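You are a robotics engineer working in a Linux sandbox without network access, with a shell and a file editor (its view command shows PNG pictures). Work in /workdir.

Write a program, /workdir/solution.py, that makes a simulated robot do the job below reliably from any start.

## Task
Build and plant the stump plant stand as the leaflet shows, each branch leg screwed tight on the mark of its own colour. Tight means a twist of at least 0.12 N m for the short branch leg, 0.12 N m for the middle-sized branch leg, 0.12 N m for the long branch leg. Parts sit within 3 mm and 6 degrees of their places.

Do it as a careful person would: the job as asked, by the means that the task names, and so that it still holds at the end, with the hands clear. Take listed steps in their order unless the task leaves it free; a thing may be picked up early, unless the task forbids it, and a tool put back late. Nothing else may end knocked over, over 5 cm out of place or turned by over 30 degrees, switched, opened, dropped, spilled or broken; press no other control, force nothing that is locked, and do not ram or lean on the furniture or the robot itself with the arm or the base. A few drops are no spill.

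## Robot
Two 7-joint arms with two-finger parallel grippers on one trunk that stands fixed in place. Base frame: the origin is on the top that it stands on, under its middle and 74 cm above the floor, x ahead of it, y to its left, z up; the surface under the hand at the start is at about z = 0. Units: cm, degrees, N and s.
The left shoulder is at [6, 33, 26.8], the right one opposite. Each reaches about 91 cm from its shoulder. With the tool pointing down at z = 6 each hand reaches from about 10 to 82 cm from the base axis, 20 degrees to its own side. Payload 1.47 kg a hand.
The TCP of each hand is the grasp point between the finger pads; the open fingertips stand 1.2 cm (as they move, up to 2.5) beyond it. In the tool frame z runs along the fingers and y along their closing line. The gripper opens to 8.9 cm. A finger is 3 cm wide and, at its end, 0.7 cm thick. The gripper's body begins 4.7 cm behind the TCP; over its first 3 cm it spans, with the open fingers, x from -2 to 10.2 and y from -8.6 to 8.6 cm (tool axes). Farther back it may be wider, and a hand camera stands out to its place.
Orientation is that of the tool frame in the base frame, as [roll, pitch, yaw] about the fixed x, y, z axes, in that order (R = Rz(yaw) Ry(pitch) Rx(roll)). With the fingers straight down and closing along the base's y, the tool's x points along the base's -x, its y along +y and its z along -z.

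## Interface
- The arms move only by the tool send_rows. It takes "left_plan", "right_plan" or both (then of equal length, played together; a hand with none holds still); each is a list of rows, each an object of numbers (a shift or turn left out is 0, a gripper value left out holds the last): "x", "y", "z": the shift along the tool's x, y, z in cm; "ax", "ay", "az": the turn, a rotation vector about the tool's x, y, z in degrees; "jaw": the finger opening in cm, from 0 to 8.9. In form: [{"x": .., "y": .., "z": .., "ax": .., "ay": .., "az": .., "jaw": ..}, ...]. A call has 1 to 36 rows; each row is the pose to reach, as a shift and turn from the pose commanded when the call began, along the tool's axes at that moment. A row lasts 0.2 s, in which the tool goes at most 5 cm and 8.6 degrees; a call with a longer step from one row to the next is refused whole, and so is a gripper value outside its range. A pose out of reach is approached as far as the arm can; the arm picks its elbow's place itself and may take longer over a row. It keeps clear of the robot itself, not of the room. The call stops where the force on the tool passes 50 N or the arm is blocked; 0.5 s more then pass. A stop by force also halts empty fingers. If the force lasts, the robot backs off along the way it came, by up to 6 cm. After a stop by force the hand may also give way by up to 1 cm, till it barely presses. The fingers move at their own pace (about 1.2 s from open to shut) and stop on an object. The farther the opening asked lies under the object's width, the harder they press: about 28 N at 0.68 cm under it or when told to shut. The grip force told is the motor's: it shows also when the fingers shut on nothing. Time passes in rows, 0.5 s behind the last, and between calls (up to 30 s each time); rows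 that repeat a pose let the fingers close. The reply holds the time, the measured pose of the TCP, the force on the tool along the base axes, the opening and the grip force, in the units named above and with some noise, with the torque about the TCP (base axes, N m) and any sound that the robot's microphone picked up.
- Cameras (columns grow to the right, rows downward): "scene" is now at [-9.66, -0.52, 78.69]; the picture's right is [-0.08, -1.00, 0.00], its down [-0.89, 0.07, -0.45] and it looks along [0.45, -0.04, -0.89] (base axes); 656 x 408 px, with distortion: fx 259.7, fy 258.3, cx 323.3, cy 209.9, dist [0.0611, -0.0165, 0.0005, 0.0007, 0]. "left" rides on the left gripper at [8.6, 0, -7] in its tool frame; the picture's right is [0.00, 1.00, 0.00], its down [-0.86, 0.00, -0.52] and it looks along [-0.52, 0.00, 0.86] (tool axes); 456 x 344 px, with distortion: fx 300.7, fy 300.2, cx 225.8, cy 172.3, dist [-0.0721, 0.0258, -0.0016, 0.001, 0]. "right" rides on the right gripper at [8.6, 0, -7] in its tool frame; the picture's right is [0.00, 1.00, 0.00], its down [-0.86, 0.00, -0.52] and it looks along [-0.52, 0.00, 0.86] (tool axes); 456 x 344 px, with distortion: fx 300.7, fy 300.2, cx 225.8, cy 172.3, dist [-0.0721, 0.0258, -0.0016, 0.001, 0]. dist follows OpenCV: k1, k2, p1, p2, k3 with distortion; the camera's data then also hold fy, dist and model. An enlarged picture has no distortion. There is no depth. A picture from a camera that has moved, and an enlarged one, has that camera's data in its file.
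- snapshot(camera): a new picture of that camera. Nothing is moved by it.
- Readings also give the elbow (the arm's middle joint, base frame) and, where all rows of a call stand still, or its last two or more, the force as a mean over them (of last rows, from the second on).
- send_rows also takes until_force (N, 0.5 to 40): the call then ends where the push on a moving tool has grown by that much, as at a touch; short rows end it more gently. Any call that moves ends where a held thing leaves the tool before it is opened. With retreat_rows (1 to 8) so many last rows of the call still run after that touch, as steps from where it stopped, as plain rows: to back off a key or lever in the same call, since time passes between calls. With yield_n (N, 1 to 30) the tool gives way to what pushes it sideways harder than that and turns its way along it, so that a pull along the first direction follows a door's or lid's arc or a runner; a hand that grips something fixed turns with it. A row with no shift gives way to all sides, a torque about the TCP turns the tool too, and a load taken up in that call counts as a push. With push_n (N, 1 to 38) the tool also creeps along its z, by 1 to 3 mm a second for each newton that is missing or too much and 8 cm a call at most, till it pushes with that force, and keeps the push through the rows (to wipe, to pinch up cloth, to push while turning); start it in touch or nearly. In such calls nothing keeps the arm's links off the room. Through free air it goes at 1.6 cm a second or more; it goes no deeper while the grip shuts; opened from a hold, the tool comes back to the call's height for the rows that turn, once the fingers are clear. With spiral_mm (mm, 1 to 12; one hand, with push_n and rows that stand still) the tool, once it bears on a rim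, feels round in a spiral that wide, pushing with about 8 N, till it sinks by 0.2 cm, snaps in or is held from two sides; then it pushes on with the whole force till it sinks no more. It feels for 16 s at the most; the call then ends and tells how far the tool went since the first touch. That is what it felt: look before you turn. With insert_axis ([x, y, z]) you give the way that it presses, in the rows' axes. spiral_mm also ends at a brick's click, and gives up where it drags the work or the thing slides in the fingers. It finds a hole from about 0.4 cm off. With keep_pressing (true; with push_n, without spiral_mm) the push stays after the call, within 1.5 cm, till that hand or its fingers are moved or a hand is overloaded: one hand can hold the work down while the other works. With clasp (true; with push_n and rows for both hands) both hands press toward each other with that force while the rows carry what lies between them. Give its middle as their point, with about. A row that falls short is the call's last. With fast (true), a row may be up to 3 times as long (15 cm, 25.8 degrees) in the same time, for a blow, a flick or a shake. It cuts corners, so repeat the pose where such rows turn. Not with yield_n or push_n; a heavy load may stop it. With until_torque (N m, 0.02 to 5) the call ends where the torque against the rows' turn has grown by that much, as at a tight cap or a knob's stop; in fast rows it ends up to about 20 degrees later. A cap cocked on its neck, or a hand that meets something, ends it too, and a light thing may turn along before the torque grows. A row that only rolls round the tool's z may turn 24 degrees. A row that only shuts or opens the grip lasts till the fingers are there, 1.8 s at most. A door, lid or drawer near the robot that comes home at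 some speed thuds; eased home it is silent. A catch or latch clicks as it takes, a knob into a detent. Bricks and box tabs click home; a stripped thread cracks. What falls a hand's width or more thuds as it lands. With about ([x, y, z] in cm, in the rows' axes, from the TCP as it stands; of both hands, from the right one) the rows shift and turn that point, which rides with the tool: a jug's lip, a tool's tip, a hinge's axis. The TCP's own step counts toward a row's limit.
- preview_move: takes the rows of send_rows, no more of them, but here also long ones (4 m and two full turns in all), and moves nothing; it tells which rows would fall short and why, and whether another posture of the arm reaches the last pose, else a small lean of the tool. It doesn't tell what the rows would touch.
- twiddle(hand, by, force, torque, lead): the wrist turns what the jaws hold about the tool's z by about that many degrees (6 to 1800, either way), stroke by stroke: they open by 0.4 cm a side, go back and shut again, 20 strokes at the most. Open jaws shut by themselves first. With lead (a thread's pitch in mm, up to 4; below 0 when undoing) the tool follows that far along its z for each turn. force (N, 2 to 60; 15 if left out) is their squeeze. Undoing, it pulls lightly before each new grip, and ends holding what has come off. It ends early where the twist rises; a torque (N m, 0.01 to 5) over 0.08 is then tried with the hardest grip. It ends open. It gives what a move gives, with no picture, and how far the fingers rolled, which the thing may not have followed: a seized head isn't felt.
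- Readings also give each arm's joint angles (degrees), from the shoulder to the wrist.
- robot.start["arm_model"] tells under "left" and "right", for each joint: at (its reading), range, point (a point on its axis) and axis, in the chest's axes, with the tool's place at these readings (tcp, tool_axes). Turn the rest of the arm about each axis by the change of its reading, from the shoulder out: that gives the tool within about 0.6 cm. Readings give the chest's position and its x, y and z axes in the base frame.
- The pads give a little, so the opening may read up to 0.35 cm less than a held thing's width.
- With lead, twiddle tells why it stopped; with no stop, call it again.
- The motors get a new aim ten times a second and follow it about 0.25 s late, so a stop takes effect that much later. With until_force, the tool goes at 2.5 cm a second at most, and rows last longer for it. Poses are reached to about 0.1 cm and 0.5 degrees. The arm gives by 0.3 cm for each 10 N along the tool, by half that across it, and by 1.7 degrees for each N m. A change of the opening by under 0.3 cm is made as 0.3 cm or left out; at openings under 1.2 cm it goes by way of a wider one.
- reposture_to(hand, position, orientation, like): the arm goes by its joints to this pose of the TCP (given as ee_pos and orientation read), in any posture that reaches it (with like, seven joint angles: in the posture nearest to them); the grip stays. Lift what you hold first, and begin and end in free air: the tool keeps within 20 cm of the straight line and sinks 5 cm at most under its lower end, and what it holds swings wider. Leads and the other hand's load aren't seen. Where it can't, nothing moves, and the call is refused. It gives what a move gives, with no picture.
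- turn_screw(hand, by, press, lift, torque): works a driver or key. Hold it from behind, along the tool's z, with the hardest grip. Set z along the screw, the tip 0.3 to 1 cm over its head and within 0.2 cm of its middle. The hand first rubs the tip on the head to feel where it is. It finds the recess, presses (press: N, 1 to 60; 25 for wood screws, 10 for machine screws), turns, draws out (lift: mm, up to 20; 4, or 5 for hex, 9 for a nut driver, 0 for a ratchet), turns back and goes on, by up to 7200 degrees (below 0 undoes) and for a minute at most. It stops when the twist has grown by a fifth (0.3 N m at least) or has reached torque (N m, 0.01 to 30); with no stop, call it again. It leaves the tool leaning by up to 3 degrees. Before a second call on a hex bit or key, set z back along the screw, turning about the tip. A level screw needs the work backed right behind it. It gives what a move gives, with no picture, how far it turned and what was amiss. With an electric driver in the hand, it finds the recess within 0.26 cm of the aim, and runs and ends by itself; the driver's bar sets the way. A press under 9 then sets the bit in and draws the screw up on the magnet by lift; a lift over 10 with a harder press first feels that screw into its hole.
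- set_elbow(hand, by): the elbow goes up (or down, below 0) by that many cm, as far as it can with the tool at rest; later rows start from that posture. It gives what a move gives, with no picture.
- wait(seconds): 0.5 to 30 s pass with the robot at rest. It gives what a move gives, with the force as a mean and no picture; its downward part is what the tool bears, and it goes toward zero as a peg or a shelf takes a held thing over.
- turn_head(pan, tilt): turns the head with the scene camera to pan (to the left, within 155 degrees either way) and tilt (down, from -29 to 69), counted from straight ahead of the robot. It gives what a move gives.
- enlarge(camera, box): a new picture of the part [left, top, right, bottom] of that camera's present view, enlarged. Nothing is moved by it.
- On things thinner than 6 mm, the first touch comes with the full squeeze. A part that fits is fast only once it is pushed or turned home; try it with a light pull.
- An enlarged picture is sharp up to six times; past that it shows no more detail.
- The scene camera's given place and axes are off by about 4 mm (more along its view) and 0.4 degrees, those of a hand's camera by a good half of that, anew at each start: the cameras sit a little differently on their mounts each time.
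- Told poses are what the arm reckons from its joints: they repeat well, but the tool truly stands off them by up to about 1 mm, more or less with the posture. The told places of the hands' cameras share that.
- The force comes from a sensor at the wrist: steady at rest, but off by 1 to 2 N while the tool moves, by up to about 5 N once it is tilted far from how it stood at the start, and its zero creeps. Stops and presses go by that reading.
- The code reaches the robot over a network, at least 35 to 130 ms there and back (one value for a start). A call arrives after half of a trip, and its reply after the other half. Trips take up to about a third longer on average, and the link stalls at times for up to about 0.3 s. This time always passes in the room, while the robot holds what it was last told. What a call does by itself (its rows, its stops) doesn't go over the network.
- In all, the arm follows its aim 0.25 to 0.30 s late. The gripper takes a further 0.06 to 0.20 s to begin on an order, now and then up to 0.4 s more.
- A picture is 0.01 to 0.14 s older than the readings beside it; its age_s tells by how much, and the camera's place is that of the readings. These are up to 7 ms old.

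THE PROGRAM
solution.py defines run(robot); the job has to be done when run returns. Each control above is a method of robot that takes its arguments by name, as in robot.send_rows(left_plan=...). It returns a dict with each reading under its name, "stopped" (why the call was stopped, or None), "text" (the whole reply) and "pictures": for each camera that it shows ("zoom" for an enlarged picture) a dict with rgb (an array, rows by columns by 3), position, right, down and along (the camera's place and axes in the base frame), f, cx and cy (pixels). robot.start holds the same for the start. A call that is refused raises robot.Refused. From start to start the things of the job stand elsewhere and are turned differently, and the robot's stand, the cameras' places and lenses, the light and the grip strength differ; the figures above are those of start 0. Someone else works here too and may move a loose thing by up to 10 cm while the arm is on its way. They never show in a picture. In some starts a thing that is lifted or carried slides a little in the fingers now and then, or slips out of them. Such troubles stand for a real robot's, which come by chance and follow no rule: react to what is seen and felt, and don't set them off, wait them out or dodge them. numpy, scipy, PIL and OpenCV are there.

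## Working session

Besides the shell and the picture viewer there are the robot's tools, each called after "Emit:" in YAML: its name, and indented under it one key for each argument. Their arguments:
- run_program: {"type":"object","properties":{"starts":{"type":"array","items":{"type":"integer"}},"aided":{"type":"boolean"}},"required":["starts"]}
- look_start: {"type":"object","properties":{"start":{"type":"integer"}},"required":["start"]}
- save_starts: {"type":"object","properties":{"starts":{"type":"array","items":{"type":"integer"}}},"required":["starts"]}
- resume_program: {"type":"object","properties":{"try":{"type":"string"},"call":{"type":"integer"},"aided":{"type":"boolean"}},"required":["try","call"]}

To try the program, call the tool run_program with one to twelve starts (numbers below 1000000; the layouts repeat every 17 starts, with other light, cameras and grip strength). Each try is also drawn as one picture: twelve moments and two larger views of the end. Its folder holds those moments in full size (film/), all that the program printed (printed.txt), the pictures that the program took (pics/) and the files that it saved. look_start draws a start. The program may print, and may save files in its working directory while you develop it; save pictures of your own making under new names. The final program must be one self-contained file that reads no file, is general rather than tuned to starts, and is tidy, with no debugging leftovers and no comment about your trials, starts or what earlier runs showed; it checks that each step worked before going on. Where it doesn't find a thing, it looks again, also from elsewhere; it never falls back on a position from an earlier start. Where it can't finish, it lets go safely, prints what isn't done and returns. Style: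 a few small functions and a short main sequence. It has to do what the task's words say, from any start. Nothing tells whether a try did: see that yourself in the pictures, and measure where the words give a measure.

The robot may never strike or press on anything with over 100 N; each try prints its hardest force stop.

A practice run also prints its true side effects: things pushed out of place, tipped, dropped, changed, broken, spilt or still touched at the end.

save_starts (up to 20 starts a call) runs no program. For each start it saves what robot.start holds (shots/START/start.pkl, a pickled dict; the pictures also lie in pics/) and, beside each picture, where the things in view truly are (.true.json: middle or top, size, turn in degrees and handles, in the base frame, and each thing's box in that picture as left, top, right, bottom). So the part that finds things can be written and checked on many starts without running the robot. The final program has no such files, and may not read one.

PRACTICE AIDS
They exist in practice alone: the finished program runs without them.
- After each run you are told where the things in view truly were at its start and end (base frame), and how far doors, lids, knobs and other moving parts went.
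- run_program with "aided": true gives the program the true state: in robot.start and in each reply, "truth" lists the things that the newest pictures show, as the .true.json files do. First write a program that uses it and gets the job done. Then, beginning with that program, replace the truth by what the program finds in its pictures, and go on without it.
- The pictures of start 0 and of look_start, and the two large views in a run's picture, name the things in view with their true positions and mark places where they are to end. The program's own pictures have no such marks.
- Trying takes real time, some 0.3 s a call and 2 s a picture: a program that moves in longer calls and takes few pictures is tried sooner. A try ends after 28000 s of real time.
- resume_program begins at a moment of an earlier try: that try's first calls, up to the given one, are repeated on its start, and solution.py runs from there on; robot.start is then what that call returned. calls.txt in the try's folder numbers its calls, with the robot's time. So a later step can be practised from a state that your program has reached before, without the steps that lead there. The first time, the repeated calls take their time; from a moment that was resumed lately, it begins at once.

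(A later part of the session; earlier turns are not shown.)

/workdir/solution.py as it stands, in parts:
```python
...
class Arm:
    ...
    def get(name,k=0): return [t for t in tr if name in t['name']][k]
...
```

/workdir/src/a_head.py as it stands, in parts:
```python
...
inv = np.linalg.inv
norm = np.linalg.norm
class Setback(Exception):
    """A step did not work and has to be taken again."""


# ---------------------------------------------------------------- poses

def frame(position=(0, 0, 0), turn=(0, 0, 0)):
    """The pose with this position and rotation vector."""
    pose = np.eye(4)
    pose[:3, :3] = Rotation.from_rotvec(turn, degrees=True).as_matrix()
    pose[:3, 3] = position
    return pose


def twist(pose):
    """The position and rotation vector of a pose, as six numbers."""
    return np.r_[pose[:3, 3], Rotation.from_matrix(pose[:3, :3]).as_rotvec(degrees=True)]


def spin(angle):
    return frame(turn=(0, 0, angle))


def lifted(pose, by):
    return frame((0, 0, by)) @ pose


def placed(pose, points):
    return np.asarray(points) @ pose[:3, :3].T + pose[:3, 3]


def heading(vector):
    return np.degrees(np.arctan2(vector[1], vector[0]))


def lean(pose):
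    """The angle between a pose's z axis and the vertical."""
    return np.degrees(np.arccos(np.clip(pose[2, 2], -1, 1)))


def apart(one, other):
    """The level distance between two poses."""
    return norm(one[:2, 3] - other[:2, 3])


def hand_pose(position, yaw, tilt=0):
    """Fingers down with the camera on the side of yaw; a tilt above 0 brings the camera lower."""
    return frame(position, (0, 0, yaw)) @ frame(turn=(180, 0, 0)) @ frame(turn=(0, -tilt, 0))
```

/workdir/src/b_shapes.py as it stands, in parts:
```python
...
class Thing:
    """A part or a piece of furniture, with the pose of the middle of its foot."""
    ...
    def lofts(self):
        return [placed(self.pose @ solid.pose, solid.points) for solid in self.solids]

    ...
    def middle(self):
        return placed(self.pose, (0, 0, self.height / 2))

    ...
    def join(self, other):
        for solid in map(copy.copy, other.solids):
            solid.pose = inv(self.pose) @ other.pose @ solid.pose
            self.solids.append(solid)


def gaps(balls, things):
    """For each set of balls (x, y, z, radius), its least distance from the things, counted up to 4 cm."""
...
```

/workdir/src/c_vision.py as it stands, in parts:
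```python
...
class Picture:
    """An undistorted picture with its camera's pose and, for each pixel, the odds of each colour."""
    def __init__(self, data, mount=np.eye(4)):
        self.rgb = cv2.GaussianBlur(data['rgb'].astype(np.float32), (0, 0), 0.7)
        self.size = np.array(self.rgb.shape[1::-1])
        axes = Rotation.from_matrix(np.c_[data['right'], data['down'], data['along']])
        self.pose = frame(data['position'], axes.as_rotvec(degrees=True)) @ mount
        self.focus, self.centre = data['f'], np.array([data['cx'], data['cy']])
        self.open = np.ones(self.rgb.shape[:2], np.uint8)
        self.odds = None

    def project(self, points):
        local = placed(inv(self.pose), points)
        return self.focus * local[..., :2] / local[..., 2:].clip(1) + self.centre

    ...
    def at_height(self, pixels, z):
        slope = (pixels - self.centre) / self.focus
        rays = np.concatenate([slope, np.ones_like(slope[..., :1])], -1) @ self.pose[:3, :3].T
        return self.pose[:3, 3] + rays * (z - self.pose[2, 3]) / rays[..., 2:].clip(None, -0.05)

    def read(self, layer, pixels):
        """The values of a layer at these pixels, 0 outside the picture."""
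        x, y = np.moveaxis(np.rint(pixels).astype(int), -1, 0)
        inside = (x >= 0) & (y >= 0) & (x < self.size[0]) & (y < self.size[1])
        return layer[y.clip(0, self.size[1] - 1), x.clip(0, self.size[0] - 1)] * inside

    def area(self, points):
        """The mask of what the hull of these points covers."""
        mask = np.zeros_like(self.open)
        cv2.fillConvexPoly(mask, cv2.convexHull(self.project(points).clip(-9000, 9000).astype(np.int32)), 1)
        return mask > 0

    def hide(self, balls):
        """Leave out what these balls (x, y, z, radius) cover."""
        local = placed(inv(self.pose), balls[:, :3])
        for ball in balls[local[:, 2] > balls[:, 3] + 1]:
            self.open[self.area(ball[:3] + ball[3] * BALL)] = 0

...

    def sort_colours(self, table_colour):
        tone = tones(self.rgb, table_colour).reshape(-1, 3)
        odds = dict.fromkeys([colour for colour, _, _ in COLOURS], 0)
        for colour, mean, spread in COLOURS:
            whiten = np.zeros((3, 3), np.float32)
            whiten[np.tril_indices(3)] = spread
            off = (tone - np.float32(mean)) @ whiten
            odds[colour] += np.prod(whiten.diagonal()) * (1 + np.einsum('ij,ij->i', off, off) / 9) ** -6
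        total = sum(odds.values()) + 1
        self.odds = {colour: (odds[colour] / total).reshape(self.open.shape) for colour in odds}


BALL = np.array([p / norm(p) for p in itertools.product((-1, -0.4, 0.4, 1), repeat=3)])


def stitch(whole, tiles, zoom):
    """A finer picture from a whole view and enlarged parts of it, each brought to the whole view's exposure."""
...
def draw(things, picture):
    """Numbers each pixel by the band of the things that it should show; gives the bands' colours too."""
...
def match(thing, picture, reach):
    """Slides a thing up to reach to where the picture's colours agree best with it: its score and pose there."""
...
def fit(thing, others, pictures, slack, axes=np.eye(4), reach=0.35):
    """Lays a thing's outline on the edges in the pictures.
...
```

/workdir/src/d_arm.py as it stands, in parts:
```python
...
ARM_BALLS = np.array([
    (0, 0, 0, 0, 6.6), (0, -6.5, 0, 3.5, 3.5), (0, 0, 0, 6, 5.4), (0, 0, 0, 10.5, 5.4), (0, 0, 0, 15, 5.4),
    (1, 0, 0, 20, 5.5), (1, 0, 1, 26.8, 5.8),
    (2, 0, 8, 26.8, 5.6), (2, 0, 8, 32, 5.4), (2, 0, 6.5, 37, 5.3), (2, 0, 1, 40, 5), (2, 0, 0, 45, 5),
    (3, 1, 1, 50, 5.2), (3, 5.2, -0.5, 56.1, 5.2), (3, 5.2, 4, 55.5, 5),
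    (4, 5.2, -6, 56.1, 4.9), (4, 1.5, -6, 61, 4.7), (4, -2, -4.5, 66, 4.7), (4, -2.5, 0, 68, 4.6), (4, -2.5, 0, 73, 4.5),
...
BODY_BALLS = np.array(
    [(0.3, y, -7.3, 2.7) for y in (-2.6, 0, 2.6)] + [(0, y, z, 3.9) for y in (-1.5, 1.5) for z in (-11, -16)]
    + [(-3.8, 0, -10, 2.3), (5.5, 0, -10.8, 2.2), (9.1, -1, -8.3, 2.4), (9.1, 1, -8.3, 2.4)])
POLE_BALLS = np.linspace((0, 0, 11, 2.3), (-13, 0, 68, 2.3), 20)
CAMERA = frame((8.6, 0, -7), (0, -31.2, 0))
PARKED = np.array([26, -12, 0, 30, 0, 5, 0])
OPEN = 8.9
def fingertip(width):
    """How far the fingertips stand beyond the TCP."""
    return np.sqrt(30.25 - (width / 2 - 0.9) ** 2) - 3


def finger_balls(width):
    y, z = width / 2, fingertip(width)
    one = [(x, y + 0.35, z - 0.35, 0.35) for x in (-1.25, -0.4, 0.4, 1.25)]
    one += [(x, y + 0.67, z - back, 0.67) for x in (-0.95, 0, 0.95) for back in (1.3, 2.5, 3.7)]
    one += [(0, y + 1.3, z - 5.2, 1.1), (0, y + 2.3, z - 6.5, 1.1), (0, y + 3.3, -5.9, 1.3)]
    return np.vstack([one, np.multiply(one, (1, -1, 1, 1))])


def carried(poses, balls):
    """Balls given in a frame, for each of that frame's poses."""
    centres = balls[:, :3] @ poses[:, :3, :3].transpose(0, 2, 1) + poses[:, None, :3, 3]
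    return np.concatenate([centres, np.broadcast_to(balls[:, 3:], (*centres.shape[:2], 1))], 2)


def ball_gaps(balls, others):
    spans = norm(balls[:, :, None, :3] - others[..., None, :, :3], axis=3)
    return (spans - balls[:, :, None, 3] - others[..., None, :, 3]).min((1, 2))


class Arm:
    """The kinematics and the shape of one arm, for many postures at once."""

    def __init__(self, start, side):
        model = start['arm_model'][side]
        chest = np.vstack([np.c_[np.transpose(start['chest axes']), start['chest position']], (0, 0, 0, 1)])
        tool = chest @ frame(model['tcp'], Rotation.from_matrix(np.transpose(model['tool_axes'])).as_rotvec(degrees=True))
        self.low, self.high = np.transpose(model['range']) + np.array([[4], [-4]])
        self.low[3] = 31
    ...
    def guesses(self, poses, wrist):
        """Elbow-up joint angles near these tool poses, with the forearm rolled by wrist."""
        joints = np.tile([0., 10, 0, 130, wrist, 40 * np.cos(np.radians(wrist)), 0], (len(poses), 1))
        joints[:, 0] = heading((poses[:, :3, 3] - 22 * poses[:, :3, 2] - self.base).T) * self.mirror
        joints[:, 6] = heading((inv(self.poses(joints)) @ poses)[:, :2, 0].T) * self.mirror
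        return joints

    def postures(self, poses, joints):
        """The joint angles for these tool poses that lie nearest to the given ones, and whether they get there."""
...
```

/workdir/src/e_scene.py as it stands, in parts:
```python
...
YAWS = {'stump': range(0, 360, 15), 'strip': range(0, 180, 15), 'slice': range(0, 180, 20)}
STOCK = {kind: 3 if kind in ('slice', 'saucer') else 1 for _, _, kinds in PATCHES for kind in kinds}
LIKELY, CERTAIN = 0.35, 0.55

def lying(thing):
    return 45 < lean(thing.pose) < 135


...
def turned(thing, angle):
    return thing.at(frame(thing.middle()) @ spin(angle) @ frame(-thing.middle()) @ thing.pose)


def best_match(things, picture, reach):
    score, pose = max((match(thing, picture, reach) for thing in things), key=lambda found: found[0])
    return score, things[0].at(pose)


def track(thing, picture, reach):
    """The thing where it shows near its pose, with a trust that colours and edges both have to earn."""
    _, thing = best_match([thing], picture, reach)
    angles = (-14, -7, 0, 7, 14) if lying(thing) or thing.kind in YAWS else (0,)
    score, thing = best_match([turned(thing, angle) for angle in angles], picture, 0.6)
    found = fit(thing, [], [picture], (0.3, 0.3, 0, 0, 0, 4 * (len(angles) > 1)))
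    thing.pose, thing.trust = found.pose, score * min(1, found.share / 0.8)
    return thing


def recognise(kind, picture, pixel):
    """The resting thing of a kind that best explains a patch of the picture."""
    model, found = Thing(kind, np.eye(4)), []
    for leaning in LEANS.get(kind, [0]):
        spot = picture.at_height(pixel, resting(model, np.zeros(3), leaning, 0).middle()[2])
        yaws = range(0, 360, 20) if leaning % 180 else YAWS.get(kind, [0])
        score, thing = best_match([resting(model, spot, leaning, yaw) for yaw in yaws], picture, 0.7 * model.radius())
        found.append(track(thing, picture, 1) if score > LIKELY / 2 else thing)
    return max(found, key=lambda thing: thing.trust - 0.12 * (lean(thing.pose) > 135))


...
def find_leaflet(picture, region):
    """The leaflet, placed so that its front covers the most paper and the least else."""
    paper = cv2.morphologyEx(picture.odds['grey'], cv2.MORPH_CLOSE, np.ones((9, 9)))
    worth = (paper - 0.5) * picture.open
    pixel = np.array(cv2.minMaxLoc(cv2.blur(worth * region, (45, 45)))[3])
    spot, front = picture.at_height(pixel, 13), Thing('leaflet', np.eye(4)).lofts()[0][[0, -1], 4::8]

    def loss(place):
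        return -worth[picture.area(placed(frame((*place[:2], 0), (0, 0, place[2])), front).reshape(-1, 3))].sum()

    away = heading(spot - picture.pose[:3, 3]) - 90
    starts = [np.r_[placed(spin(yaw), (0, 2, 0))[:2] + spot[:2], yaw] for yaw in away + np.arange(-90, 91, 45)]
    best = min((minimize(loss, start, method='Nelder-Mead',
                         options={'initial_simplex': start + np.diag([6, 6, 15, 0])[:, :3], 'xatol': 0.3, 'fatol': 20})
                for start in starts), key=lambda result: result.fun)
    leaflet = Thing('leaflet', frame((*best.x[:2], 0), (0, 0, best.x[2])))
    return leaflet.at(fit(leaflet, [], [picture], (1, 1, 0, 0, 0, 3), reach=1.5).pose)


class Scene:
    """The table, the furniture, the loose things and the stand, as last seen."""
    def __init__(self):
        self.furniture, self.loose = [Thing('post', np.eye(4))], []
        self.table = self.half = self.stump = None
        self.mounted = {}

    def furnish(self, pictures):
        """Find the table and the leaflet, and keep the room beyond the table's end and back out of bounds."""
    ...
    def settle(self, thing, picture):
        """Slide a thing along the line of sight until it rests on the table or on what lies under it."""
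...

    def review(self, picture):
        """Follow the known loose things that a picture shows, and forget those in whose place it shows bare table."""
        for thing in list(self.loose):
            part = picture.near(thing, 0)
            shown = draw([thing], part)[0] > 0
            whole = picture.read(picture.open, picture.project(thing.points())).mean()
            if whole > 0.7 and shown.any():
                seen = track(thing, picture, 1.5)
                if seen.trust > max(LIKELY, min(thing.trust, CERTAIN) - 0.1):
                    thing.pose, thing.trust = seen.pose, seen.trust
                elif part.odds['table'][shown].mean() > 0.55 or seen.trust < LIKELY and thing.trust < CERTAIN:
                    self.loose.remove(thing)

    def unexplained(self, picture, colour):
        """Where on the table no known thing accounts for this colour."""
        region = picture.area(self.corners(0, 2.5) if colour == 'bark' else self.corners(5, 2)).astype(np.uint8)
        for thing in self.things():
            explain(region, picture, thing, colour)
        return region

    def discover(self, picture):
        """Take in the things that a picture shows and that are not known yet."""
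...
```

```bash
cd /workdir && python3 - <<'E'
s=open('src/c_vision.py').read()
a=s.index('    def hide('); b=s.index('    def sort_colours')
s=s[:a]+'''    def hide(self, clusters):
        """Leave out what the hulls of these clusters of points cover, and note how far away they are."""
        depths = [placed(inv(self.pose), points)[:, 2].min() for points in clusters]
        for k in np.argsort(depths)[::-1]:
            if depths[k] > 1:
                cv2.fillConvexPoly(self.depth, self.hull(clusters[k]), depths[k])
        self.open = np.isinf(self.depth)

    def near(self, thing, margin):
        """The part of the picture that shows a thing and a margin round it, open but for what stands in front."""
        pixels, scale = self.project(thing.points()), self.scale(thing.middle())
        low = np.clip(pixels.min(0) - margin * scale - 8, 0, self.size - 2).astype(int)
        high = np.clip(pixels.max(0) + margin * scale + 8, low + 2, self.size).astype(int)
        box, part = np.s_[low[1]:high[1], low[0]:high[0]], copy.copy(self)
        part.rgb, part.depth, part.size, part.centre = self.rgb[box], self.depth[box], high - low, self.centre - low
        part.open = part.depth > self.focus / scale
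        part.odds = {colour: layer[box] for colour, layer in self.odds.items()}
        return part

'''+s[b:]
a=s.index('    def area('); b=s.index('    def hide(')
s=s[:a]+'''    def hull(self, points):
        return cv2.convexHull(self.project(points).clip(-9000, 9000).astype(np.int32))

    def area(self, points):
        """The mask of what the hull of these points covers."""
        return cv2.fillConvexPoly(np.zeros(self.open.shape, np.uint8), self.hull(points), 1)

'''+s[b:]
s=s.replace("        self.open = np.ones(self.rgb.shape[:2], np.uint8)\n","        self.depth = np.full(self.rgb.shape[:2], np.inf, np.float32)\n        self.open = np.isinf(self.depth)\n")
s=s.replace('''BALL = np.array([p / norm(p) for p in itertools.product((-1, -0.4, 0.4, 1), repeat=3)])


''','')
open('src/c_vision.py','w').write(s)

s=open('src/d_arm.py').read()
s=s.replace("CAMERA = frame((8.6, 0, -7), (0, -31.2, 0))\n","")
s=s.replace("POLE_BALLS =","BALL = np.array([point / norm(point) for point in itertools.product((-1, -0.4, 0.4, 1), repeat=3)])\nPOLE_BALLS =")
s=s.replace('''class Arm:''','''def skin(balls, margin):
    """Points round these balls."""
    return (balls[:, None, :3] + (balls[:, None, 3:] + margin) * BALL).reshape(-1, 3)


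class Arm:''')
open('src/d_arm.py','w').write(s)

s=open('src/e_scene.py').read()
s=s.replace("score * min(1, found.share / 0.8)","score * found.share").replace("LIKELY, CERTAIN = 0.35, 0.55","LIKELY, CERTAIN = 0.3, 0.5")
s=s.replace("thing.trust - 0.12 * (lean(thing.pose) > 135))","thing.trust - ('leg' not in kind) * lean(thing.pose) / 1500)")
s=s.replace("-worth[picture.area(placed(frame((*place[:2], 0), (0, 0, place[2])), front).reshape(-1, 3))].sum()","-(worth * picture.area(placed(frame((*place[:2], 0), (0, 0, place[2])), front))).sum()")
s=s.replace(".lofts()[0][[0, -1], 4::8]",".lofts()[0][[0, -1], 4::8]\n    front = front.reshape(-1, 3)")
s=s.replace("self.corners(5, 2)).astype(np.uint8)","self.corners(5, 2))")
s=s.replace("""        self.table = self.half = self.stump = None
        self.mounted = {}
""","""        self.table, self.half = frame((28, 0, 0)), np.array([18, 25])
        self.stump, self.mounted, self.unseen = None, {}, np.zeros((0, 3))
""")
s=s.replace('''    def review(self, picture):
        """Follow the known loose things that a picture shows, and forget those in whose place it shows bare table."""
        for thing in list(self.loose):
            part = picture.near(thing, 0)
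            shown = draw([thing], part)[0] > 0
            whole = picture.read(picture.open, picture.project(thing.points())).mean()
            if whole > 0.7 and shown.any():
                seen = track(thing, picture, 1.5)
                if seen.trust > max(LIKELY, min(thing.trust, CERTAIN) - 0.1):
                    thing.pose, thing.trust = seen.pose, seen.trust
                elif part.odds['table'][shown].mean() > 0.55 or seen.trust < LIKELY and thing.trust < CERTAIN:
                    self.loose.remove(thing)
''','''    def table_colour(self, picture):
        """The middle colour of the table where it should be bare, or None if too little of it shows."""
        pixels = np.mgrid[4:picture.size[0]:8, 4:picture.size[1]:8].reshape(2, -1).T
        bare = picture.open.copy()
        for thing in self.things():
            bare[picture.area(thing.points()) > 0] = False
        pixels = pixels[picture.read(bare, pixels) & (self.inland(picture.at_height(pixels, 0)) > 1)]
        return np.median(picture.rgb[pixels[:, 1], pixels[:, 0]], 0) if len(pixels) > 100 else None

    def review(self, picture):
        """Follow the known loose things that a picture shows, and forget those in whose place it shows bare table."""
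        for thing in list(self.loose):
            part = picture.near(thing, 0)
            if part.read(part.open, part.project(thing.points())).mean() > 0.7:
                seen = track(thing, picture, 1.5)
                if seen.trust > max(LIKELY, min(thing.trust, CERTAIN) - 0.1):
                    thing.pose, thing.trust = seen.pose, seen.trust
                elif part.odds['table'][draw([thing], part)[0] > 0].mean() > 0.55 or thing.trust < CERTAIN:
                    self.loose.remove(thing)

    def doubt_everything(self):
        spots = placed(self.table, np.mgrid[-100:100:3, -100:100:3, :1].reshape(3, -1).T)
        self.unseen = spots[self.inland(spots) > 2]

    def tick_off(self, picture):
        """Strike the spots of the table that a picture shows in full from those still to be looked at."""
        shown = cv2.erode(picture.open.astype(np.uint8), np.ones((25, 25)), borderValue=0)
        if self.stump:
            shown[picture.area(self.stand().points()) > 0] = 0
        self.unseen = self.unseen[(picture.read(shown, picture.project(self.unseen)) == 0)
                                  | (picture.scale(self.unseen) < 5)]
''')
open('src/e_scene.py','w').write(s)
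E
cat > src/f_robot.py <<'E'


# ---------------------------------------------------------------- the robot

ROW = ('x', 'y', 'z', 'ax', 'ay', 'az')
FIXED_BALLS, HAND_BALLS = 7, len(ARM_BALLS)
Plan = namedtuple('Plan', 'cost hand joints poses')


class Cell:
    """The robot in its scene, and its cameras."""

    def __init__(self, robot):
        self.robot, self.readings, self.scene = robot, dict(robot.start), Scene()
        self.hands = [Hand(self, side) for side in ('left', 'right')]
        self.table_colours = {}

    def call(self, control, **arguments):
        reply = getattr(self.robot, control)(**arguments)
        self.readings.update(reply)
        return reply

    def shoot(self, camera, box=None):
        height, width, _ = self.robot.start['pictures'][camera]['rgb'].shape
        box = np.multiply((0, 0, 1, 1) if box is None else box, (width, height, width, height))
        return self.call('enlarge', camera=camera, box=box.tolist())['pictures']['zoom']

    def develop(self, camera, data, mount=np.eye(4)):
        """The picture with the robot and the furniture left out and its colours sorted."""
        picture, clusters = Picture(data, mount), [skin(pair, 0.8) for pair in POLE_BALLS.reshape(-1, 2, 4)]
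        for hand in self.hands:
            clusters += hand.clusters(hand.side == camera)
        for thing in self.scene.furniture[:2]:
            for points in thing.lofts():
                clusters += [np.roll(points[row:row + 2], -side, 1)[:, :3].reshape(-1, 3)
                             for row in range(len(points) - 1) for side in range(0, SIDES, 2)]
        picture.hide(clusters)
        colour = self.scene.table_colour(picture)
        if colour is not None:
            self.table_colours[camera] = colour
        picture.sort_colours(self.table_colours.get(camera, np.median(picture.rgb, (0, 1))))
        return picture

    def overview(self, pan):
        self.call('turn_head', pan=pan, tilt=63)
        return self.develop('scene', self.shoot('scene'))

    def close_overview(self):
        """The head's view, with the parts of it that hold the table enlarged."""
        whole = self.shoot('scene')
        picture = Picture(whole)
        spots = picture.project(self.scene.unseen) / picture.size
        boxes = [np.array([x, y, x + 0.35, y + 0.35]) for x in (0, 0.325, 0.65) for y in (0, 0.325, 0.65)]
        tiles = [self.shoot('scene', box) for box in boxes if ((spots > box[:2]) & (spots < box[2:])).all(1).sum() > 8]
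        return self.develop('scene', stitch(whole, tiles, 3))


class Hand:
    """One arm: its readings, its moves, and the plans that keep it clear of everything."""

    def __init__(self, cell, side):
        self.cell, self.scene, self.side, self.arm = cell, cell.scene, side, Arm(cell.robot.start, side)
        self.camera = inv(self.pose) @ Picture(cell.robot.start['pictures'][side]).pose
        self.mount, self.calibrated, self.parked, self.held = np.eye(4), False, False, None

    def reading(self, name):
        return np.array(self.cell.readings[f'{self.side}_{name}'], float)

    @property
    def pose(self):
        turn = Rotation.from_euler('xyz', self.reading('orientation'), degrees=True)
        return frame(self.reading('ee_pos'), turn.as_rotvec(degrees=True))

    @property
    def joints(self):
        return self.reading('joint angles')

    @property
    def width(self):
        return float(self.reading('grip_width'))

    @property
    def other(self):
        return next(hand for hand in self.cell.hands if hand is not self)

    def balls(self):
        return self.arm.balls(self.joints[None], self.width)[0]

    def clusters(self, own_camera):
        """Clusters of points whose hulls cover the arm in a picture."""
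        balls = self.balls()
        if not own_camera:
            return [skin(pair, 0.8) for pair in np.stack([balls[:-1], balls[1:]], 1)]
        fingers = carried(self.pose[None], finger_balls(self.width)).reshape(2, -1, 4)
        return ([skin(balls[k:k + 2], 0.5) for k in range(HAND_BALLS - 6)]
                + [skin(part, 0.1) for finger in fingers for part in (finger[:13], finger[10:15], finger[14:])])

    def look(self):
        return self.cell.develop(self.side, self.cell.shoot(self.side), self.mount)

    def act(self, control, **arguments):
        """Make one call that moves the arm; tells whether it ended at a touch or twist that was asked for."""
        self.parked = False
        stop = self.cell.call(control, **arguments)['stopped'] or ''
        if self.held and ('left the tool' in stop or self.width < GRIPS[self.held.kind].width - 1):
            kind, self.held = self.held.kind, None
            raise Setback(f'the {kind} slipped out of the fingers')
        if stop and 'asked' not in stop:
            raise Setback(stop)
        return bool(stop)

    def send(self, rows, **options):
        return self.act('send_rows', **{self.side + '_plan': rows}, **options)

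    def move(self, goal, step=4, jaw=None, **options):
        """Go straight to a pose; tells whether a touch ended the move."""
        shift = twist(inv(self.pose) @ goal)
        count = int(max(norm(shift[:3]) / step, norm(shift[3:]) / 8)) + 1
        rows = [dict(zip(ROW, (shift * k / count).tolist()), **({} if jaw is None else {'jaw': jaw}))
                for k in range(1, count + 1)]
        return self.send(rows[:36], **options) or count > 36 and self.move(goal, step, jaw, **options)

    def centre(self, goal):
        """Go to a pose and take out what the joints' friction leaves over."""
        for _ in range(3):
            self.move(goal, 2)
            if apart(self.pose, goal) < 0.04:
                return

    def grip(self, width):
        self.send([{'jaw': width}])

    def let_go(self):
        self.held = None
        self.grip(min(self.width + PLAY, OPEN))

    def clearance(self, joints, width, things, working=False):
        """The least gap to anything for each posture; while working, fingers and load may come down to the table."""
        balls = self.arm.balls(joints, width)
        balls[:, :HAND_BALLS, 3] += 0.8
        lowest = (balls[..., 2] - balls[..., 3])[:, FIXED_BALLS:HAND_BALLS + len(BODY_BALLS) if working else None].min(1)
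        own = ball_gaps(balls[:, HAND_BALLS - 6:], balls[:, :FIXED_BALLS + 5])
        balls = balls[:, FIXED_BALLS:]
        if self.held and not working:
            load = carried(self.arm.poses(joints), np.pad(self.held.points()[::4], ((0, 0), (0, 1))))
            balls, lowest = np.concatenate([balls, load], 1), np.minimum(lowest, load[..., 2].min(1))
        others = ball_gaps(balls, np.vstack([self.other.balls()[:FIXED_BALLS + 7 if self.other.parked else None],
                                             POLE_BALLS]))
        return np.min([lowest, own, others, gaps(balls, things + self.scene.furniture)], 0)

    def plan(self, approaches, costs, width, things, least=0.15):
        """The cheapest of several approaches, each a row of poses from a free hover down to the work, or None."""
        approaches, costs = np.tile(approaches, (4, 1, 1, 1)), np.tile(np.broadcast_to(costs, len(approaches)), 4)
        work = approaches[:len(costs) // 4, -1]
        present = np.tile(self.joints, (len(work), 1))
        joints = np.vstack([self.arm.guesses(work, wrist) for wrist in (0, 150, -150)] + [present])
        alive, gap = np.arange(len(costs)), np.full(len(costs), 4.0)
        for stage in reversed(range(approaches.shape[1])):
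            joints, reached = self.arm.postures(approaches[alive, stage], joints)
            alive, joints = alive[reached], joints[reached]
            if len(alive):
                found = self.clearance(joints, width, things, working=stage > 0) - 0.6 * (stage == 0)
                gap[alive] = np.minimum(gap[alive], found)
                alive, joints = alive[found > least], joints[found > least]
            if not len(alive):
                return None
        strain = (1 - np.minimum(joints - self.arm.low, self.arm.high - joints) / 15).clip(0).sum(1)
        costs = (costs[alive] + 2 / (0.3 + gap[alive].clip(0)) + strain + np.abs(joints[:, [2, 4]]).sum(1) / 100
                 + np.abs(joints - self.joints) @ (1, 1, 1, 1, 1, 1, 0.5) / 400)
        best = costs.argmin()
        return Plan(costs[best], self, joints[best], approaches[alive[best]])

    def detours(self, joints):
        """Postures higher up from which the arm swings more freely."""
        raised, reached = self.arm.postures(np.array([lifted(self.arm.poses(joints[None])[0], by) for by in (9, 20)]),
                                            [joints] * 2)
        upright = [np.r_[joints[0] + joints[2], -12, 0, elbow, 0, elbow - 10, joints[6]] for elbow in (100, 50)]
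        return [[]] + [[via] for via in [*raised[reached], *upright]] + [[via, upright[1]] for via in raised[reached]]

    def route(self, goal):
        """The shortest chain of postures to a goal that stays clear, and over the table with a load."""
        things, known = self.scene.things(), {}
        least = min(1.5, *self.clearance(np.array([self.joints, goal]), self.width, things) - 0.1)

        def clear(start, end):
            key = start.tobytes() + end.tobytes()
            if key not in known:
                path = np.linspace(start, end, int(np.abs(end - start) @ (4, 4, 3, 3, 2, 2, 1) / 16) + 3)
                inland = self.scene.inland(self.arm.poses(path)[:, :3, 3])
                known[key] = self.clearance(path, self.width, things).min() > least, inland.min() > 0 or not self.held
            return known[key]

        chains = [np.array([self.joints, *out, *back[::-1], goal])
                  for out in self.detours(self.joints) for back in self.detours(goal)]
        chains.sort(key=lambda chain: np.abs(np.diff(chain[:, :6], axis=0)).sum() + 30 * len(chain))
        for demands in (2, 1):
            for chain in chains:
                if all(all(clear(start, end)[:demands]) for start, end in zip(chain, chain[1:])):
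                    return chain
        raise Setback(f'the {self.side} arm has no clear way')

    def swing(self, start, end):
        """Go from one posture to the next by the joints, or along the same path in rows if that is refused."""
        pose = self.arm.poses(end[None])[0]
        angles = Rotation.from_matrix(pose[:3, :3]).as_euler('xyz', degrees=True)
        try:
            self.act('reposture_to', hand=self.side, position=pose[:3, 3].tolist(), orientation=angles.tolist(),
                     like=end.tolist())
        except self.cell.robot.Refused:
            for pose in self.arm.poses(np.linspace(start, end, 4)[1:]):
                self.move(pose)

    def follow(self, goal):
        chain = self.route(np.array(goal, float))
        for start, end in zip(chain, chain[1:]):
            stages = np.linspace(start, end, int(np.abs(end - start)[:6].max() / 60) + 2)
            for stage, onward in zip(stages, stages[1:]):
                self.swing(stage, onward)

    def park(self):
        if not self.parked:
            self.follow(np.r_[PARKED, self.joints[6]])
            self.parked = True

    def travel(self, plan):
        self.other.park()
        self.follow(plan.joints)
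        self.move(plan.poses[0]) if norm(twist(inv(self.pose) @ plan.poses[0]) / (1, 1, 1, 4, 4, 4)) > 0.6 else None

    def plan_view(self, target, distance, yaws, tilts):
        """A plan that puts a point in the middle of the hand's picture with nothing in between."""
        aim = frame(-placed(self.camera, (0, 0, distance)))
        poses = np.array([hand_pose(target, yaw, tilt) @ aim for yaw in yaws for tilt in tilts])
        sight = carried(poses @ self.camera, np.linspace((0, 0, 5, 1), (0, 0, distance - 3, 1), 12))
        posts = np.vstack([hand.balls()[:FIXED_BALLS] for hand in self.cell.hands] + [POLE_BALLS])
        free = np.minimum(gaps(sight, self.scene.furniture), ball_gaps(sight, posts)).clip(None, 4)
        return self.plan(poses[:, None], np.where(free > 0, 4 - free, 50), self.width, self.scene.things(), least=1.5)
E
sed -i 's/^PARKED = .*/PARKED = (26, -12, 0, 31, 0, 5)/' src/d_arm.py
cat > src/g_task.py <<'E'


# ---------------------------------------------------------------- looking for things

def cheapest(plans):
    return min(filter(None, plans), key=lambda plan: plan.cost + 1.5 * plan.hand.parked, default=None)


def take_in(scene, picture):
    scene.review(picture)
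    scene.discover(picture)
    scene.tick_off(picture)


def survey(cell):
    """Look over the whole table with the head, the arms out of the way."""
    for hand in cell.hands:
        hand.park()
    cell.scene.doubt_everything()
    picture = cell.close_overview()
    if cell.scene.stump:
        locate_stand(cell.scene, picture, 3)
    take_in(cell.scene, picture)


def peer(cell):
    """Look with a hand at the part of the table that is most worth a look; False once all has been seen."""
    scene = cell.scene
    if not len(scene.unseen):
        return False
    crowd = np.median([thing.middle() for thing in scene.things() + scene.furniture[:1]], 0)
    nearby = (norm(scene.unseen[:, None] - scene.unseen, axis=2) < 9).sum(1)
    under = np.min([norm(scene.unseen - hand.arm.base, axis=1) for hand in cell.hands] + [norm(scene.unseen, axis=1)], 0)
    spot = scene.unseen[np.argmax(np.sqrt(nearby) - norm(scene.unseen - crowd, axis=1) / 7 - 9 * (under < 8))]
    scene.unseen = scene.unseen[norm(scene.unseen - spot, axis=1) > 5]
    plan = cheapest(hand.plan_view(spot, 42, range(0, 360, 30), (-25, 0, 20)) for hand in cell.hands)
    if plan and plan.cost < 50:
        plan.hand.travel(plan)
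        take_in(scene, plan.hand.look())
    return True


def search(cell, found):
    """Look further and further, and then all over again, until found() holds."""
    for again in (True, False):
        while not found() and peer(cell):
            pass
        if found():
            return True
        if again:
            survey(cell)
    return False


def get_bearings(cell):
    for hand in cell.hands:
        hand.move(lifted(hand.pose, max(0, 40 - hand.pose[2, 3])))
    for hand in cell.hands:
        hand.park()
    cell.scene.furnish([cell.overview(pan) for pan in (50, -60, -8)])
    survey(cell)
    for _ in range(4):
        if any(cell.scene.count(kind) < STOCK[kind] for kind in STOCK):
            peer(cell)
    if not search(cell, lambda: cell.scene.stump):
        raise Setback('the stump is nowhere to be seen')


def locate_stand(scene, picture, reach=1.5, others=()):
    """Bring the stand's pose up to date from a picture; tells whether it shows there."""
    stand = scene.stand()
    if match(stand, picture, 0.3)[0] < CERTAIN or reach > 1.5:
        stand = best_match([turned(stand, angle) for angle in (-8, 0, 8)], picture, reach)[1]
    found = fit(stand, others, [picture], (0.3, 0.3, 0, 0, 0, 3), reach=0.5)
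    if found.share > 0.5:
        scene.stump.pose = found.pose
    return found.share > 0.5


def calibrate(hand):
    """Find how the camera sits on the hand, from views of the stand from several sides."""
    scene, pictures = hand.scene, []
    top = max(part.middle()[2] for part in [scene.stump, *scene.mounted.values()])
    for turn, distance in zip(range(0, 360, 90), (32, 22, 28, 22)):
        yaws = heading(hand.pose[:, 0]) * 0 + turn + np.arange(-30, 31, 15)
        plan = hand.plan_view(placed(scene.stump.pose, (0, 0, top / 2 + 3)), distance + top / 2, yaws, (-15, 0))
        if plan and plan.cost < 50:
            hand.travel(plan)
            pictures.append(hand.look())
            take_in(scene, pictures[-1])
            if not locate_stand(scene, pictures[-1], 3):
                raise Setback('the stand is not where it was')
    if len(pictures) > 1:
        found = fit(scene.stand(), [], pictures, (1, 1, 0, 0, 0, 3, 0.2, 0.2, 0.3, 0.2, 0.2, 0.2), reach=0.8)
        if found.share < 0.5:
            raise Setback('the views of the stand disagree')
        scene.stump.pose, hand.mount = found.pose, hand.mount @ found.mount
    hand.calibrated = True


# ---------------------------------------------------------------- picking up and setting down

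# How a kind is held: the height of the grip on its axis, how far the fingertips reach past that, and its width there.
Grip = namedtuple('Grip', 'height depth width')
GRIPS = {'short leg': Grip(2, 1, 2.2), 'middle leg': Grip(3.6, 1, 2.2), 'long leg': Grip(6, 1, 2.2),
         'slice': Grip(1.1, 0.7, 5.8), 'saucer': Grip(1.1, 0.6, 5.1),
         'orange pot': Grip(3.5, 1.1, 4.75), 'blue pot': Grip(3.5, 1.1, 4.75), 'yellow pot': Grip(3.5, 1.1, 4.75),
         'rosette': Grip(4.5, 0.6, 3), 'barrel cactus': Grip(4.8, 0.7, 3.2), 'column cactus': Grip(5.6, 1, 2.1)}
PLAY = 1.5
TILTS = (0, -20, 20, -35, 35, -50, 50)
AROUND = range(0, 360, 15)


def grasp_pose(thing, yaw, tilt):
    """The tool's pose for holding a thing, with the fingers' corners clear of what it rests on."""
    grip, tip = GRIPS[thing.kind], fingertip(GRIPS[thing.kind].width)
    point = placed(thing.pose, (0, 0, grip.height))
    pose = hand_pose(point, yaw, tilt) @ frame((-np.clip(tilt / 35, -1, 1) * 0.9, 0, grip.depth - tip))
    corners = placed(pose, [(-1.55, 0, tip), (1.55, 0, tip)])
    return lifted(pose, max(0, thing.points()[:, 2].min() + 0.3 - corners[:, 2].min()))


def grasp_yaws(thing):
    if lying(thing):
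        return heading(thing.pose[:, 2]) + np.array([0, 180])
    return heading(thing.pose[:, 0]) + np.array([0, 180]) if thing.kind == 'slice' else AROUND


def from_above(pose, back=0, height=7):
    """The way down to a pose, from a hover that stands back so that the camera sees ahead of the fingers."""
    ahead = pose[:3, 0] * (1, 1, 0)
    return [frame(-back * ahead / norm(ahead)) @ lifted(pose, height), lifted(pose, height / 2), pose]


def plan_grasp(hand, thing, yaws, tilts):
    grasps = list(itertools.product(yaws, tilts))
    approaches = [from_above(grasp_pose(thing, yaw, tilt)) for yaw, tilt in grasps]
    return hand.plan(np.array(approaches), [abs(tilt) / 20 for _, tilt in grasps], GRIPS[thing.kind].width + PLAY,
                     hand.scene.things(but=thing), least=0.15 - 0.15 * min(thing.setbacks, 3))


def plan_placing(hand, held, goals, costs=0):
    """A plan that brings a thing, held like this, down on one of the goals."""
    approaches = [from_above(goal @ inv(held.pose), back=3) for goal in goals]
    return hand.plan(np.array(approaches), costs, GRIPS[held.kind].width + PLAY, hand.scene.things())


def spins(kind, goal):
    return [goal @ spin(angle) for angle in ((0, 180) if kind == 'slice' else AROUND)]


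def free_spots(scene, near):
    """Bare spots of the table, well inside its edge, those near a pose and with the most room first."""
    spots = placed(scene.table, np.mgrid[-100:100:4, -100:100:4, :1].reshape(3, -1).T)
    spots = spots[scene.inland(spots) > 10]
    room = gaps(np.c_[spots + (0, 0, 2), np.full(len(spots), 8)][:, None], scene.things() + scene.furniture) + 8
    room = np.minimum(room, norm(spots[:, None] - scene.unseen, axis=2).min(1, initial=99) + 3)
    order = np.argsort(norm(spots - near[:3, 3], axis=1) - 5 * room)
    return spots[order[room[order] > 6]]


def plan_setting_down(hand, held, near, takers):
    """A plan that stands a held thing on a bare spot from which one of the takers can lift it straight up."""
    spots = free_spots(hand.scene, near)
    handy = np.zeros(len(spots), bool)
    for taker in takers:
        handy |= np.abs(norm(spots - taker.arm.base, axis=1) - 47) < 20
    spots = spots[handy]
    for first in range(0, min(len(spots), 48), 8):
        goals = [frame(spot, (0, 0, yaw)) for spot in spots[first:first + 8] for yaw in range(0, 360, 30)]
        plan = plan_placing(hand, held, goals, np.arange(len(goals)) // 12 / 4)
        if plan:
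            return plan
    return None


def examine(hand, thing):
    """Look closely at a loose thing and its neighbours; raises if it is not there as expected."""
    scene, picture = hand.scene, hand.look()
    if thing.points()[:, 2].min() < 5.5:
        again = recognise(thing.kind, picture, picture.project(thing.middle()))
        if again.trust > track(thing, picture, 1.5).trust + 0.03:
            thing.pose, thing.trust = again.pose, again.trust
        scene.settle(thing, picture)
    take_in(scene, picture)
    slack = (0.3, 0.3, 0, 0, 0, 4 * (lying(thing) or thing.kind in YAWS))
    found = fit(thing, scene.things(but=thing), [picture], slack)
    if thing not in scene.loose or found.share < 0.5 or match(thing.at(found.pose), picture, 0.1)[0] < LIKELY:
        scene.loose = [other for other in scene.loose if other is not thing]
        scene.discover(picture)
        raise Changed(f'the {thing.kind} is not where it was')
    thing.pose = found.pose


def pick_up(thing, plan):
    hand, grip = plan.hand, GRIPS[thing.kind]
    hand.travel(plan)
    examine(hand, thing)
    work = plan.poses[-1]
    tilt, yaw = np.degrees(np.arcsin(-work[2, 0])), heading(work[:, 0])
    yaws = [other for other in grasp_yaws(thing) if abs((other - yaw + 180) % 360 - 180) < 25]
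    plan = yaws and plan_grasp(hand, thing, yaws, [tilt])
    if not plan or apart(plan.poses[0], hand.pose) > 3 or np.abs(plan.joints - hand.joints).max() > 40:
        raise Changed(f'the {thing.kind} needs another grasp')
    hand.move(plan.poses[0], jaw=grip.width + PLAY)
    hand.grip(grip.width + PLAY)
    if hand.move(plan.poses[-1], 0.5, until_force=5):
        raise Setback(f'the fingers met something on the way to the {thing.kind}')
    hand.centre(plan.poses[-1])
    held = inv(hand.pose) @ thing.pose
    hand.grip(0)
    if abs(hand.width - grip.width) > 0.5:
        raise Setback(f'the fingers missed the {thing.kind}')
    hand.scene.loose.remove(thing)
    hand.held = thing.at(frame((0, -placed(held, (0, 0, grip.height))[1], 0)) @ held)
    hand.move(lifted(hand.pose, 7), 2.5)


def check_load(hand, picture):
    """Bring the pose of the held thing up to date, as it may have slid in the fingers."""
    found = fit(hand.held.at(hand.pose @ hand.held.pose), [], [picture], (0.04, 0.02, 0.5, 0, 2, 0), hand.pose, 0.6)
    if found.share > 0.4:
        hand.held.pose = inv(hand.pose) @ found.pose


def level(hand, goal):
    """The tool's pose, turned no further than needed, that has the held thing upright on a goal."""
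    now = hand.pose @ hand.held.pose
    angle = heading((inv(goal) @ now)[:, 0])
    return goal @ spin(180 * round(angle / 180) if hand.held.kind == 'slice' else angle) @ inv(hand.held.pose)


def touch_down(hand, work, above):
    """Lower the held thing until it bears; gives its height over where it belongs."""
    hand.move(lifted(work, max(above + 1, hand.pose[2, 3] - work[2, 3] - 2)))
    if not hand.move(lifted(work, above), 0.4, until_force=4):
        hand.centre(lifted(work, above))
        hand.move(lifted(work, -0.7), 0.12, until_force=2.5)
    return hand.pose[2, 3] - work[2, 3]


def set_down(hand, takers):
    """Stand the held thing on a bare spot of the table."""
    plan = plan_setting_down(hand, hand.held, hand.pose, takers)
    if not plan:
        raise Setback(f'there is no room to put the {hand.held.kind} down')
    goal = plan.poses[-1] @ hand.held.pose
    hand.travel(plan)
    check_load(hand, hand.look())
    if touch_down(hand, level(hand, goal), 0.7) > 0.8:
        raise Setback(f'the {hand.held.kind} met something on the way down')
    release(hand)


def release(hand):
    """Open the fingers and draw them up and away; gives the thing that is left standing."""
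    thing = hand.held.at(hand.pose @ hand.held.pose)
    thing.trust = CERTAIN
    if thing.pose[2, 3] < 1:
        thing.pose = frame((*thing.pose[:2, 3], 0), (0, 0, heading(thing.pose[:, 0])))
    hand.scene.loose.append(thing)
    hand.let_go()
    hand.move(lifted(hand.pose, 7), 2.5)
    return thing


def plan_relay(cell, thing, takers):
    """A grasp by either hand after which the thing can be stood where one of the takers can lift it."""
    plans = [plan_grasp(hand, thing, yaws, [tilt]) for hand in cell.hands for tilt in TILTS
             for yaws in (np.reshape(grasp_yaws(thing), (2, 1)) if lying(thing) else [grasp_yaws(thing)])]
    best = None
    for plan in sorted(filter(None, plans), key=lambda plan: plan.cost):
        held = thing.at(inv(plan.poses[-1]) @ thing.pose)
        tips = placed(inv(held.pose), [(x, 0, fingertip(GRIPS[thing.kind].width)) for x in (-1.55, 1.55)])
        if held.pose[2, 2] < -0.35 and tips[:, 2].min() > 0.15 and not (best and plan.cost + 1 > best.cost):
            onward = plan_setting_down(plan.hand, held, thing.pose, takers)
            if onward:
                best = cheapest([best, plan._replace(cost=plan.cost + onward.cost / 2 + 2 * held.pose[2, 2] + 2)])
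    return best


def fetch(cell, kind, goal):
    """Get a thing of this kind into a hand that can put it on its goal, and give that hand."""
    scene, model = cell.scene, Thing(kind, np.eye(4))
    held = model.at(inv(grasp_pose(model, 0, 0)))
    for _ in range(8):
        if not search(cell, lambda: any(thing.kind == kind for thing in scene.loose)):
            raise Setback(f'the {kind} is nowhere to be seen')
        takers = [hand for hand in cell.hands if plan_placing(hand, held, spins(kind, scene.stump.pose @ goal))]
        if not takers:
            raise Setback(f'neither hand can bring the {kind} to its place')
        thing, plan, direct = choose(cell, kind, takers)
        try:
            if direct and not plan.hand.calibrated:
                calibrate(plan.hand)
                continue
            pick_up(thing, plan)
        except Changed:
            continue
        except Setback:
            thing.setbacks += 1
            raise
        if direct:
            return plan.hand
        set_down(plan.hand, takers)
    raise Setback(f'the {kind} keeps getting away')


def choose(cell, kind, takers):
    """What to lift next, how, and whether it can go straight to the stand or has to be stood elsewhere first."""
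    things = sorted((thing for thing in cell.scene.loose if thing.kind == kind),
                    key=lambda thing: (thing.setbacks, thing.trust < CERTAIN, -thing.pose[2, 3] // 5))
    for thing in things:
        plan = lean(thing.pose) < 30 and cheapest(plan_grasp(hand, thing, grasp_yaws(thing), [0]) for hand in takers)
        if plan:
            return thing, plan, True
    neighbours = [other for other in cell.scene.loose
                  if other.kind in GRIPS and other not in things and apart(other.pose, things[0].pose) < 12]
    for thing in things + sorted(neighbours, key=lambda other: apart(other.pose, things[0].pose)):
        plan = plan_relay(cell, thing, takers)
        if plan:
            return thing, plan, False
    things[0].setbacks += 1
    raise Setback(f'no hand can get at the {kind}')


# ---------------------------------------------------------------- building

COLUMNS = {'red': ('short leg', 'slice', 'saucer', 'orange pot', 'rosette'),
           'yellow': ('middle leg', 'slice', 'saucer', 'blue pot', 'barrel cactus'),
           'blue': ('long leg', 'slice', 'saucer', 'yellow pot', 'column cactus')}
# For each layer, how high its part hangs when it misses its seat, and how high it may stay once it has found it.
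MISSED, SEATED = (0.8, 1.05, 0.4, 1.05, 3.55), (0.6, 0.45, 0.2, 0.5, 0.6)
TIGHT = 0.2


def seat_of(mark, layer):
    """Where a layer's part belongs over a mark, in the stump's frame; slices lie along the stump's rim."""
    leg = Thing(COLUMNS[mark][0], np.eye(4)).height - 1.05
    return STUDS[mark] @ frame((0, 0, sum((leg, 1.6, 0.55, 0.55)[:layer])), (0, 0, 90))


def feel_for_seat(hand, work, layer):
    """Rub the held part round in a widening spiral under a light push until it sinks; tells whether it did."""
    for first in range(1, 40, 3):
        if hand.pose[2, 3] - work[2, 3] < SEATED[layer]:
            return True
        turn = np.arange(first, first + 3) ** 0.5 * 3.4
        shifts = placed(inv(hand.pose), placed(work, np.c_[np.cos(turn), np.sin(turn), 0 * turn] * turn[:, None] / 55))
        hand.send([{'x': x, 'y': y} for x, y, _ in shifts.tolist()], push_n=3)
    return False


def mount(hand, mark, layer):
    """Put the held part on its seat, let go, and check by eye that it sits there."""
    scene, kind, seat = hand.scene, hand.held.kind, seat_of(mark, layer)
    plan = plan_placing(hand, hand.held, spins(kind, scene.stump.pose @ seat))
    if not plan:
        raise Setback(f'there is no way down to the place of the {kind}')
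    hand.travel(plan)
    picture = hand.look()
    check_load(hand, picture)
    if not locate_stand(scene, picture, others=[hand.held.at(hand.pose @ hand.held.pose)]):
        raise Setback('the stand is not where it was')
    work = level(hand, scene.stump.pose @ seat)
    height = touch_down(hand, work, min(MISSED[layer], 1.05) + 0.3)
    if height > SEATED[layer] and (layer > 2 or height > MISSED[layer] + 0.4 or not feel_for_seat(hand, work, layer)):
        hand.move(lifted(work, 7), 2.5)
        raise Changed(f'the {kind} did not find its seat')
    hand.send([{}] * 3, push_n=3)
    part = release(hand)
    check_seat(hand, part, mark, layer)


def check_seat(hand, part, mark, layer):
    scene, seat, picture = hand.scene, seat_of(mark, layer), hand.look()
    locate_stand(scene, picture, others=[part])
    goal = scene.stump.pose @ seat
    expected = part.at(lifted(goal, 0.4 * (layer == 0)))
    score, pose = match(expected, picture, 0.8)
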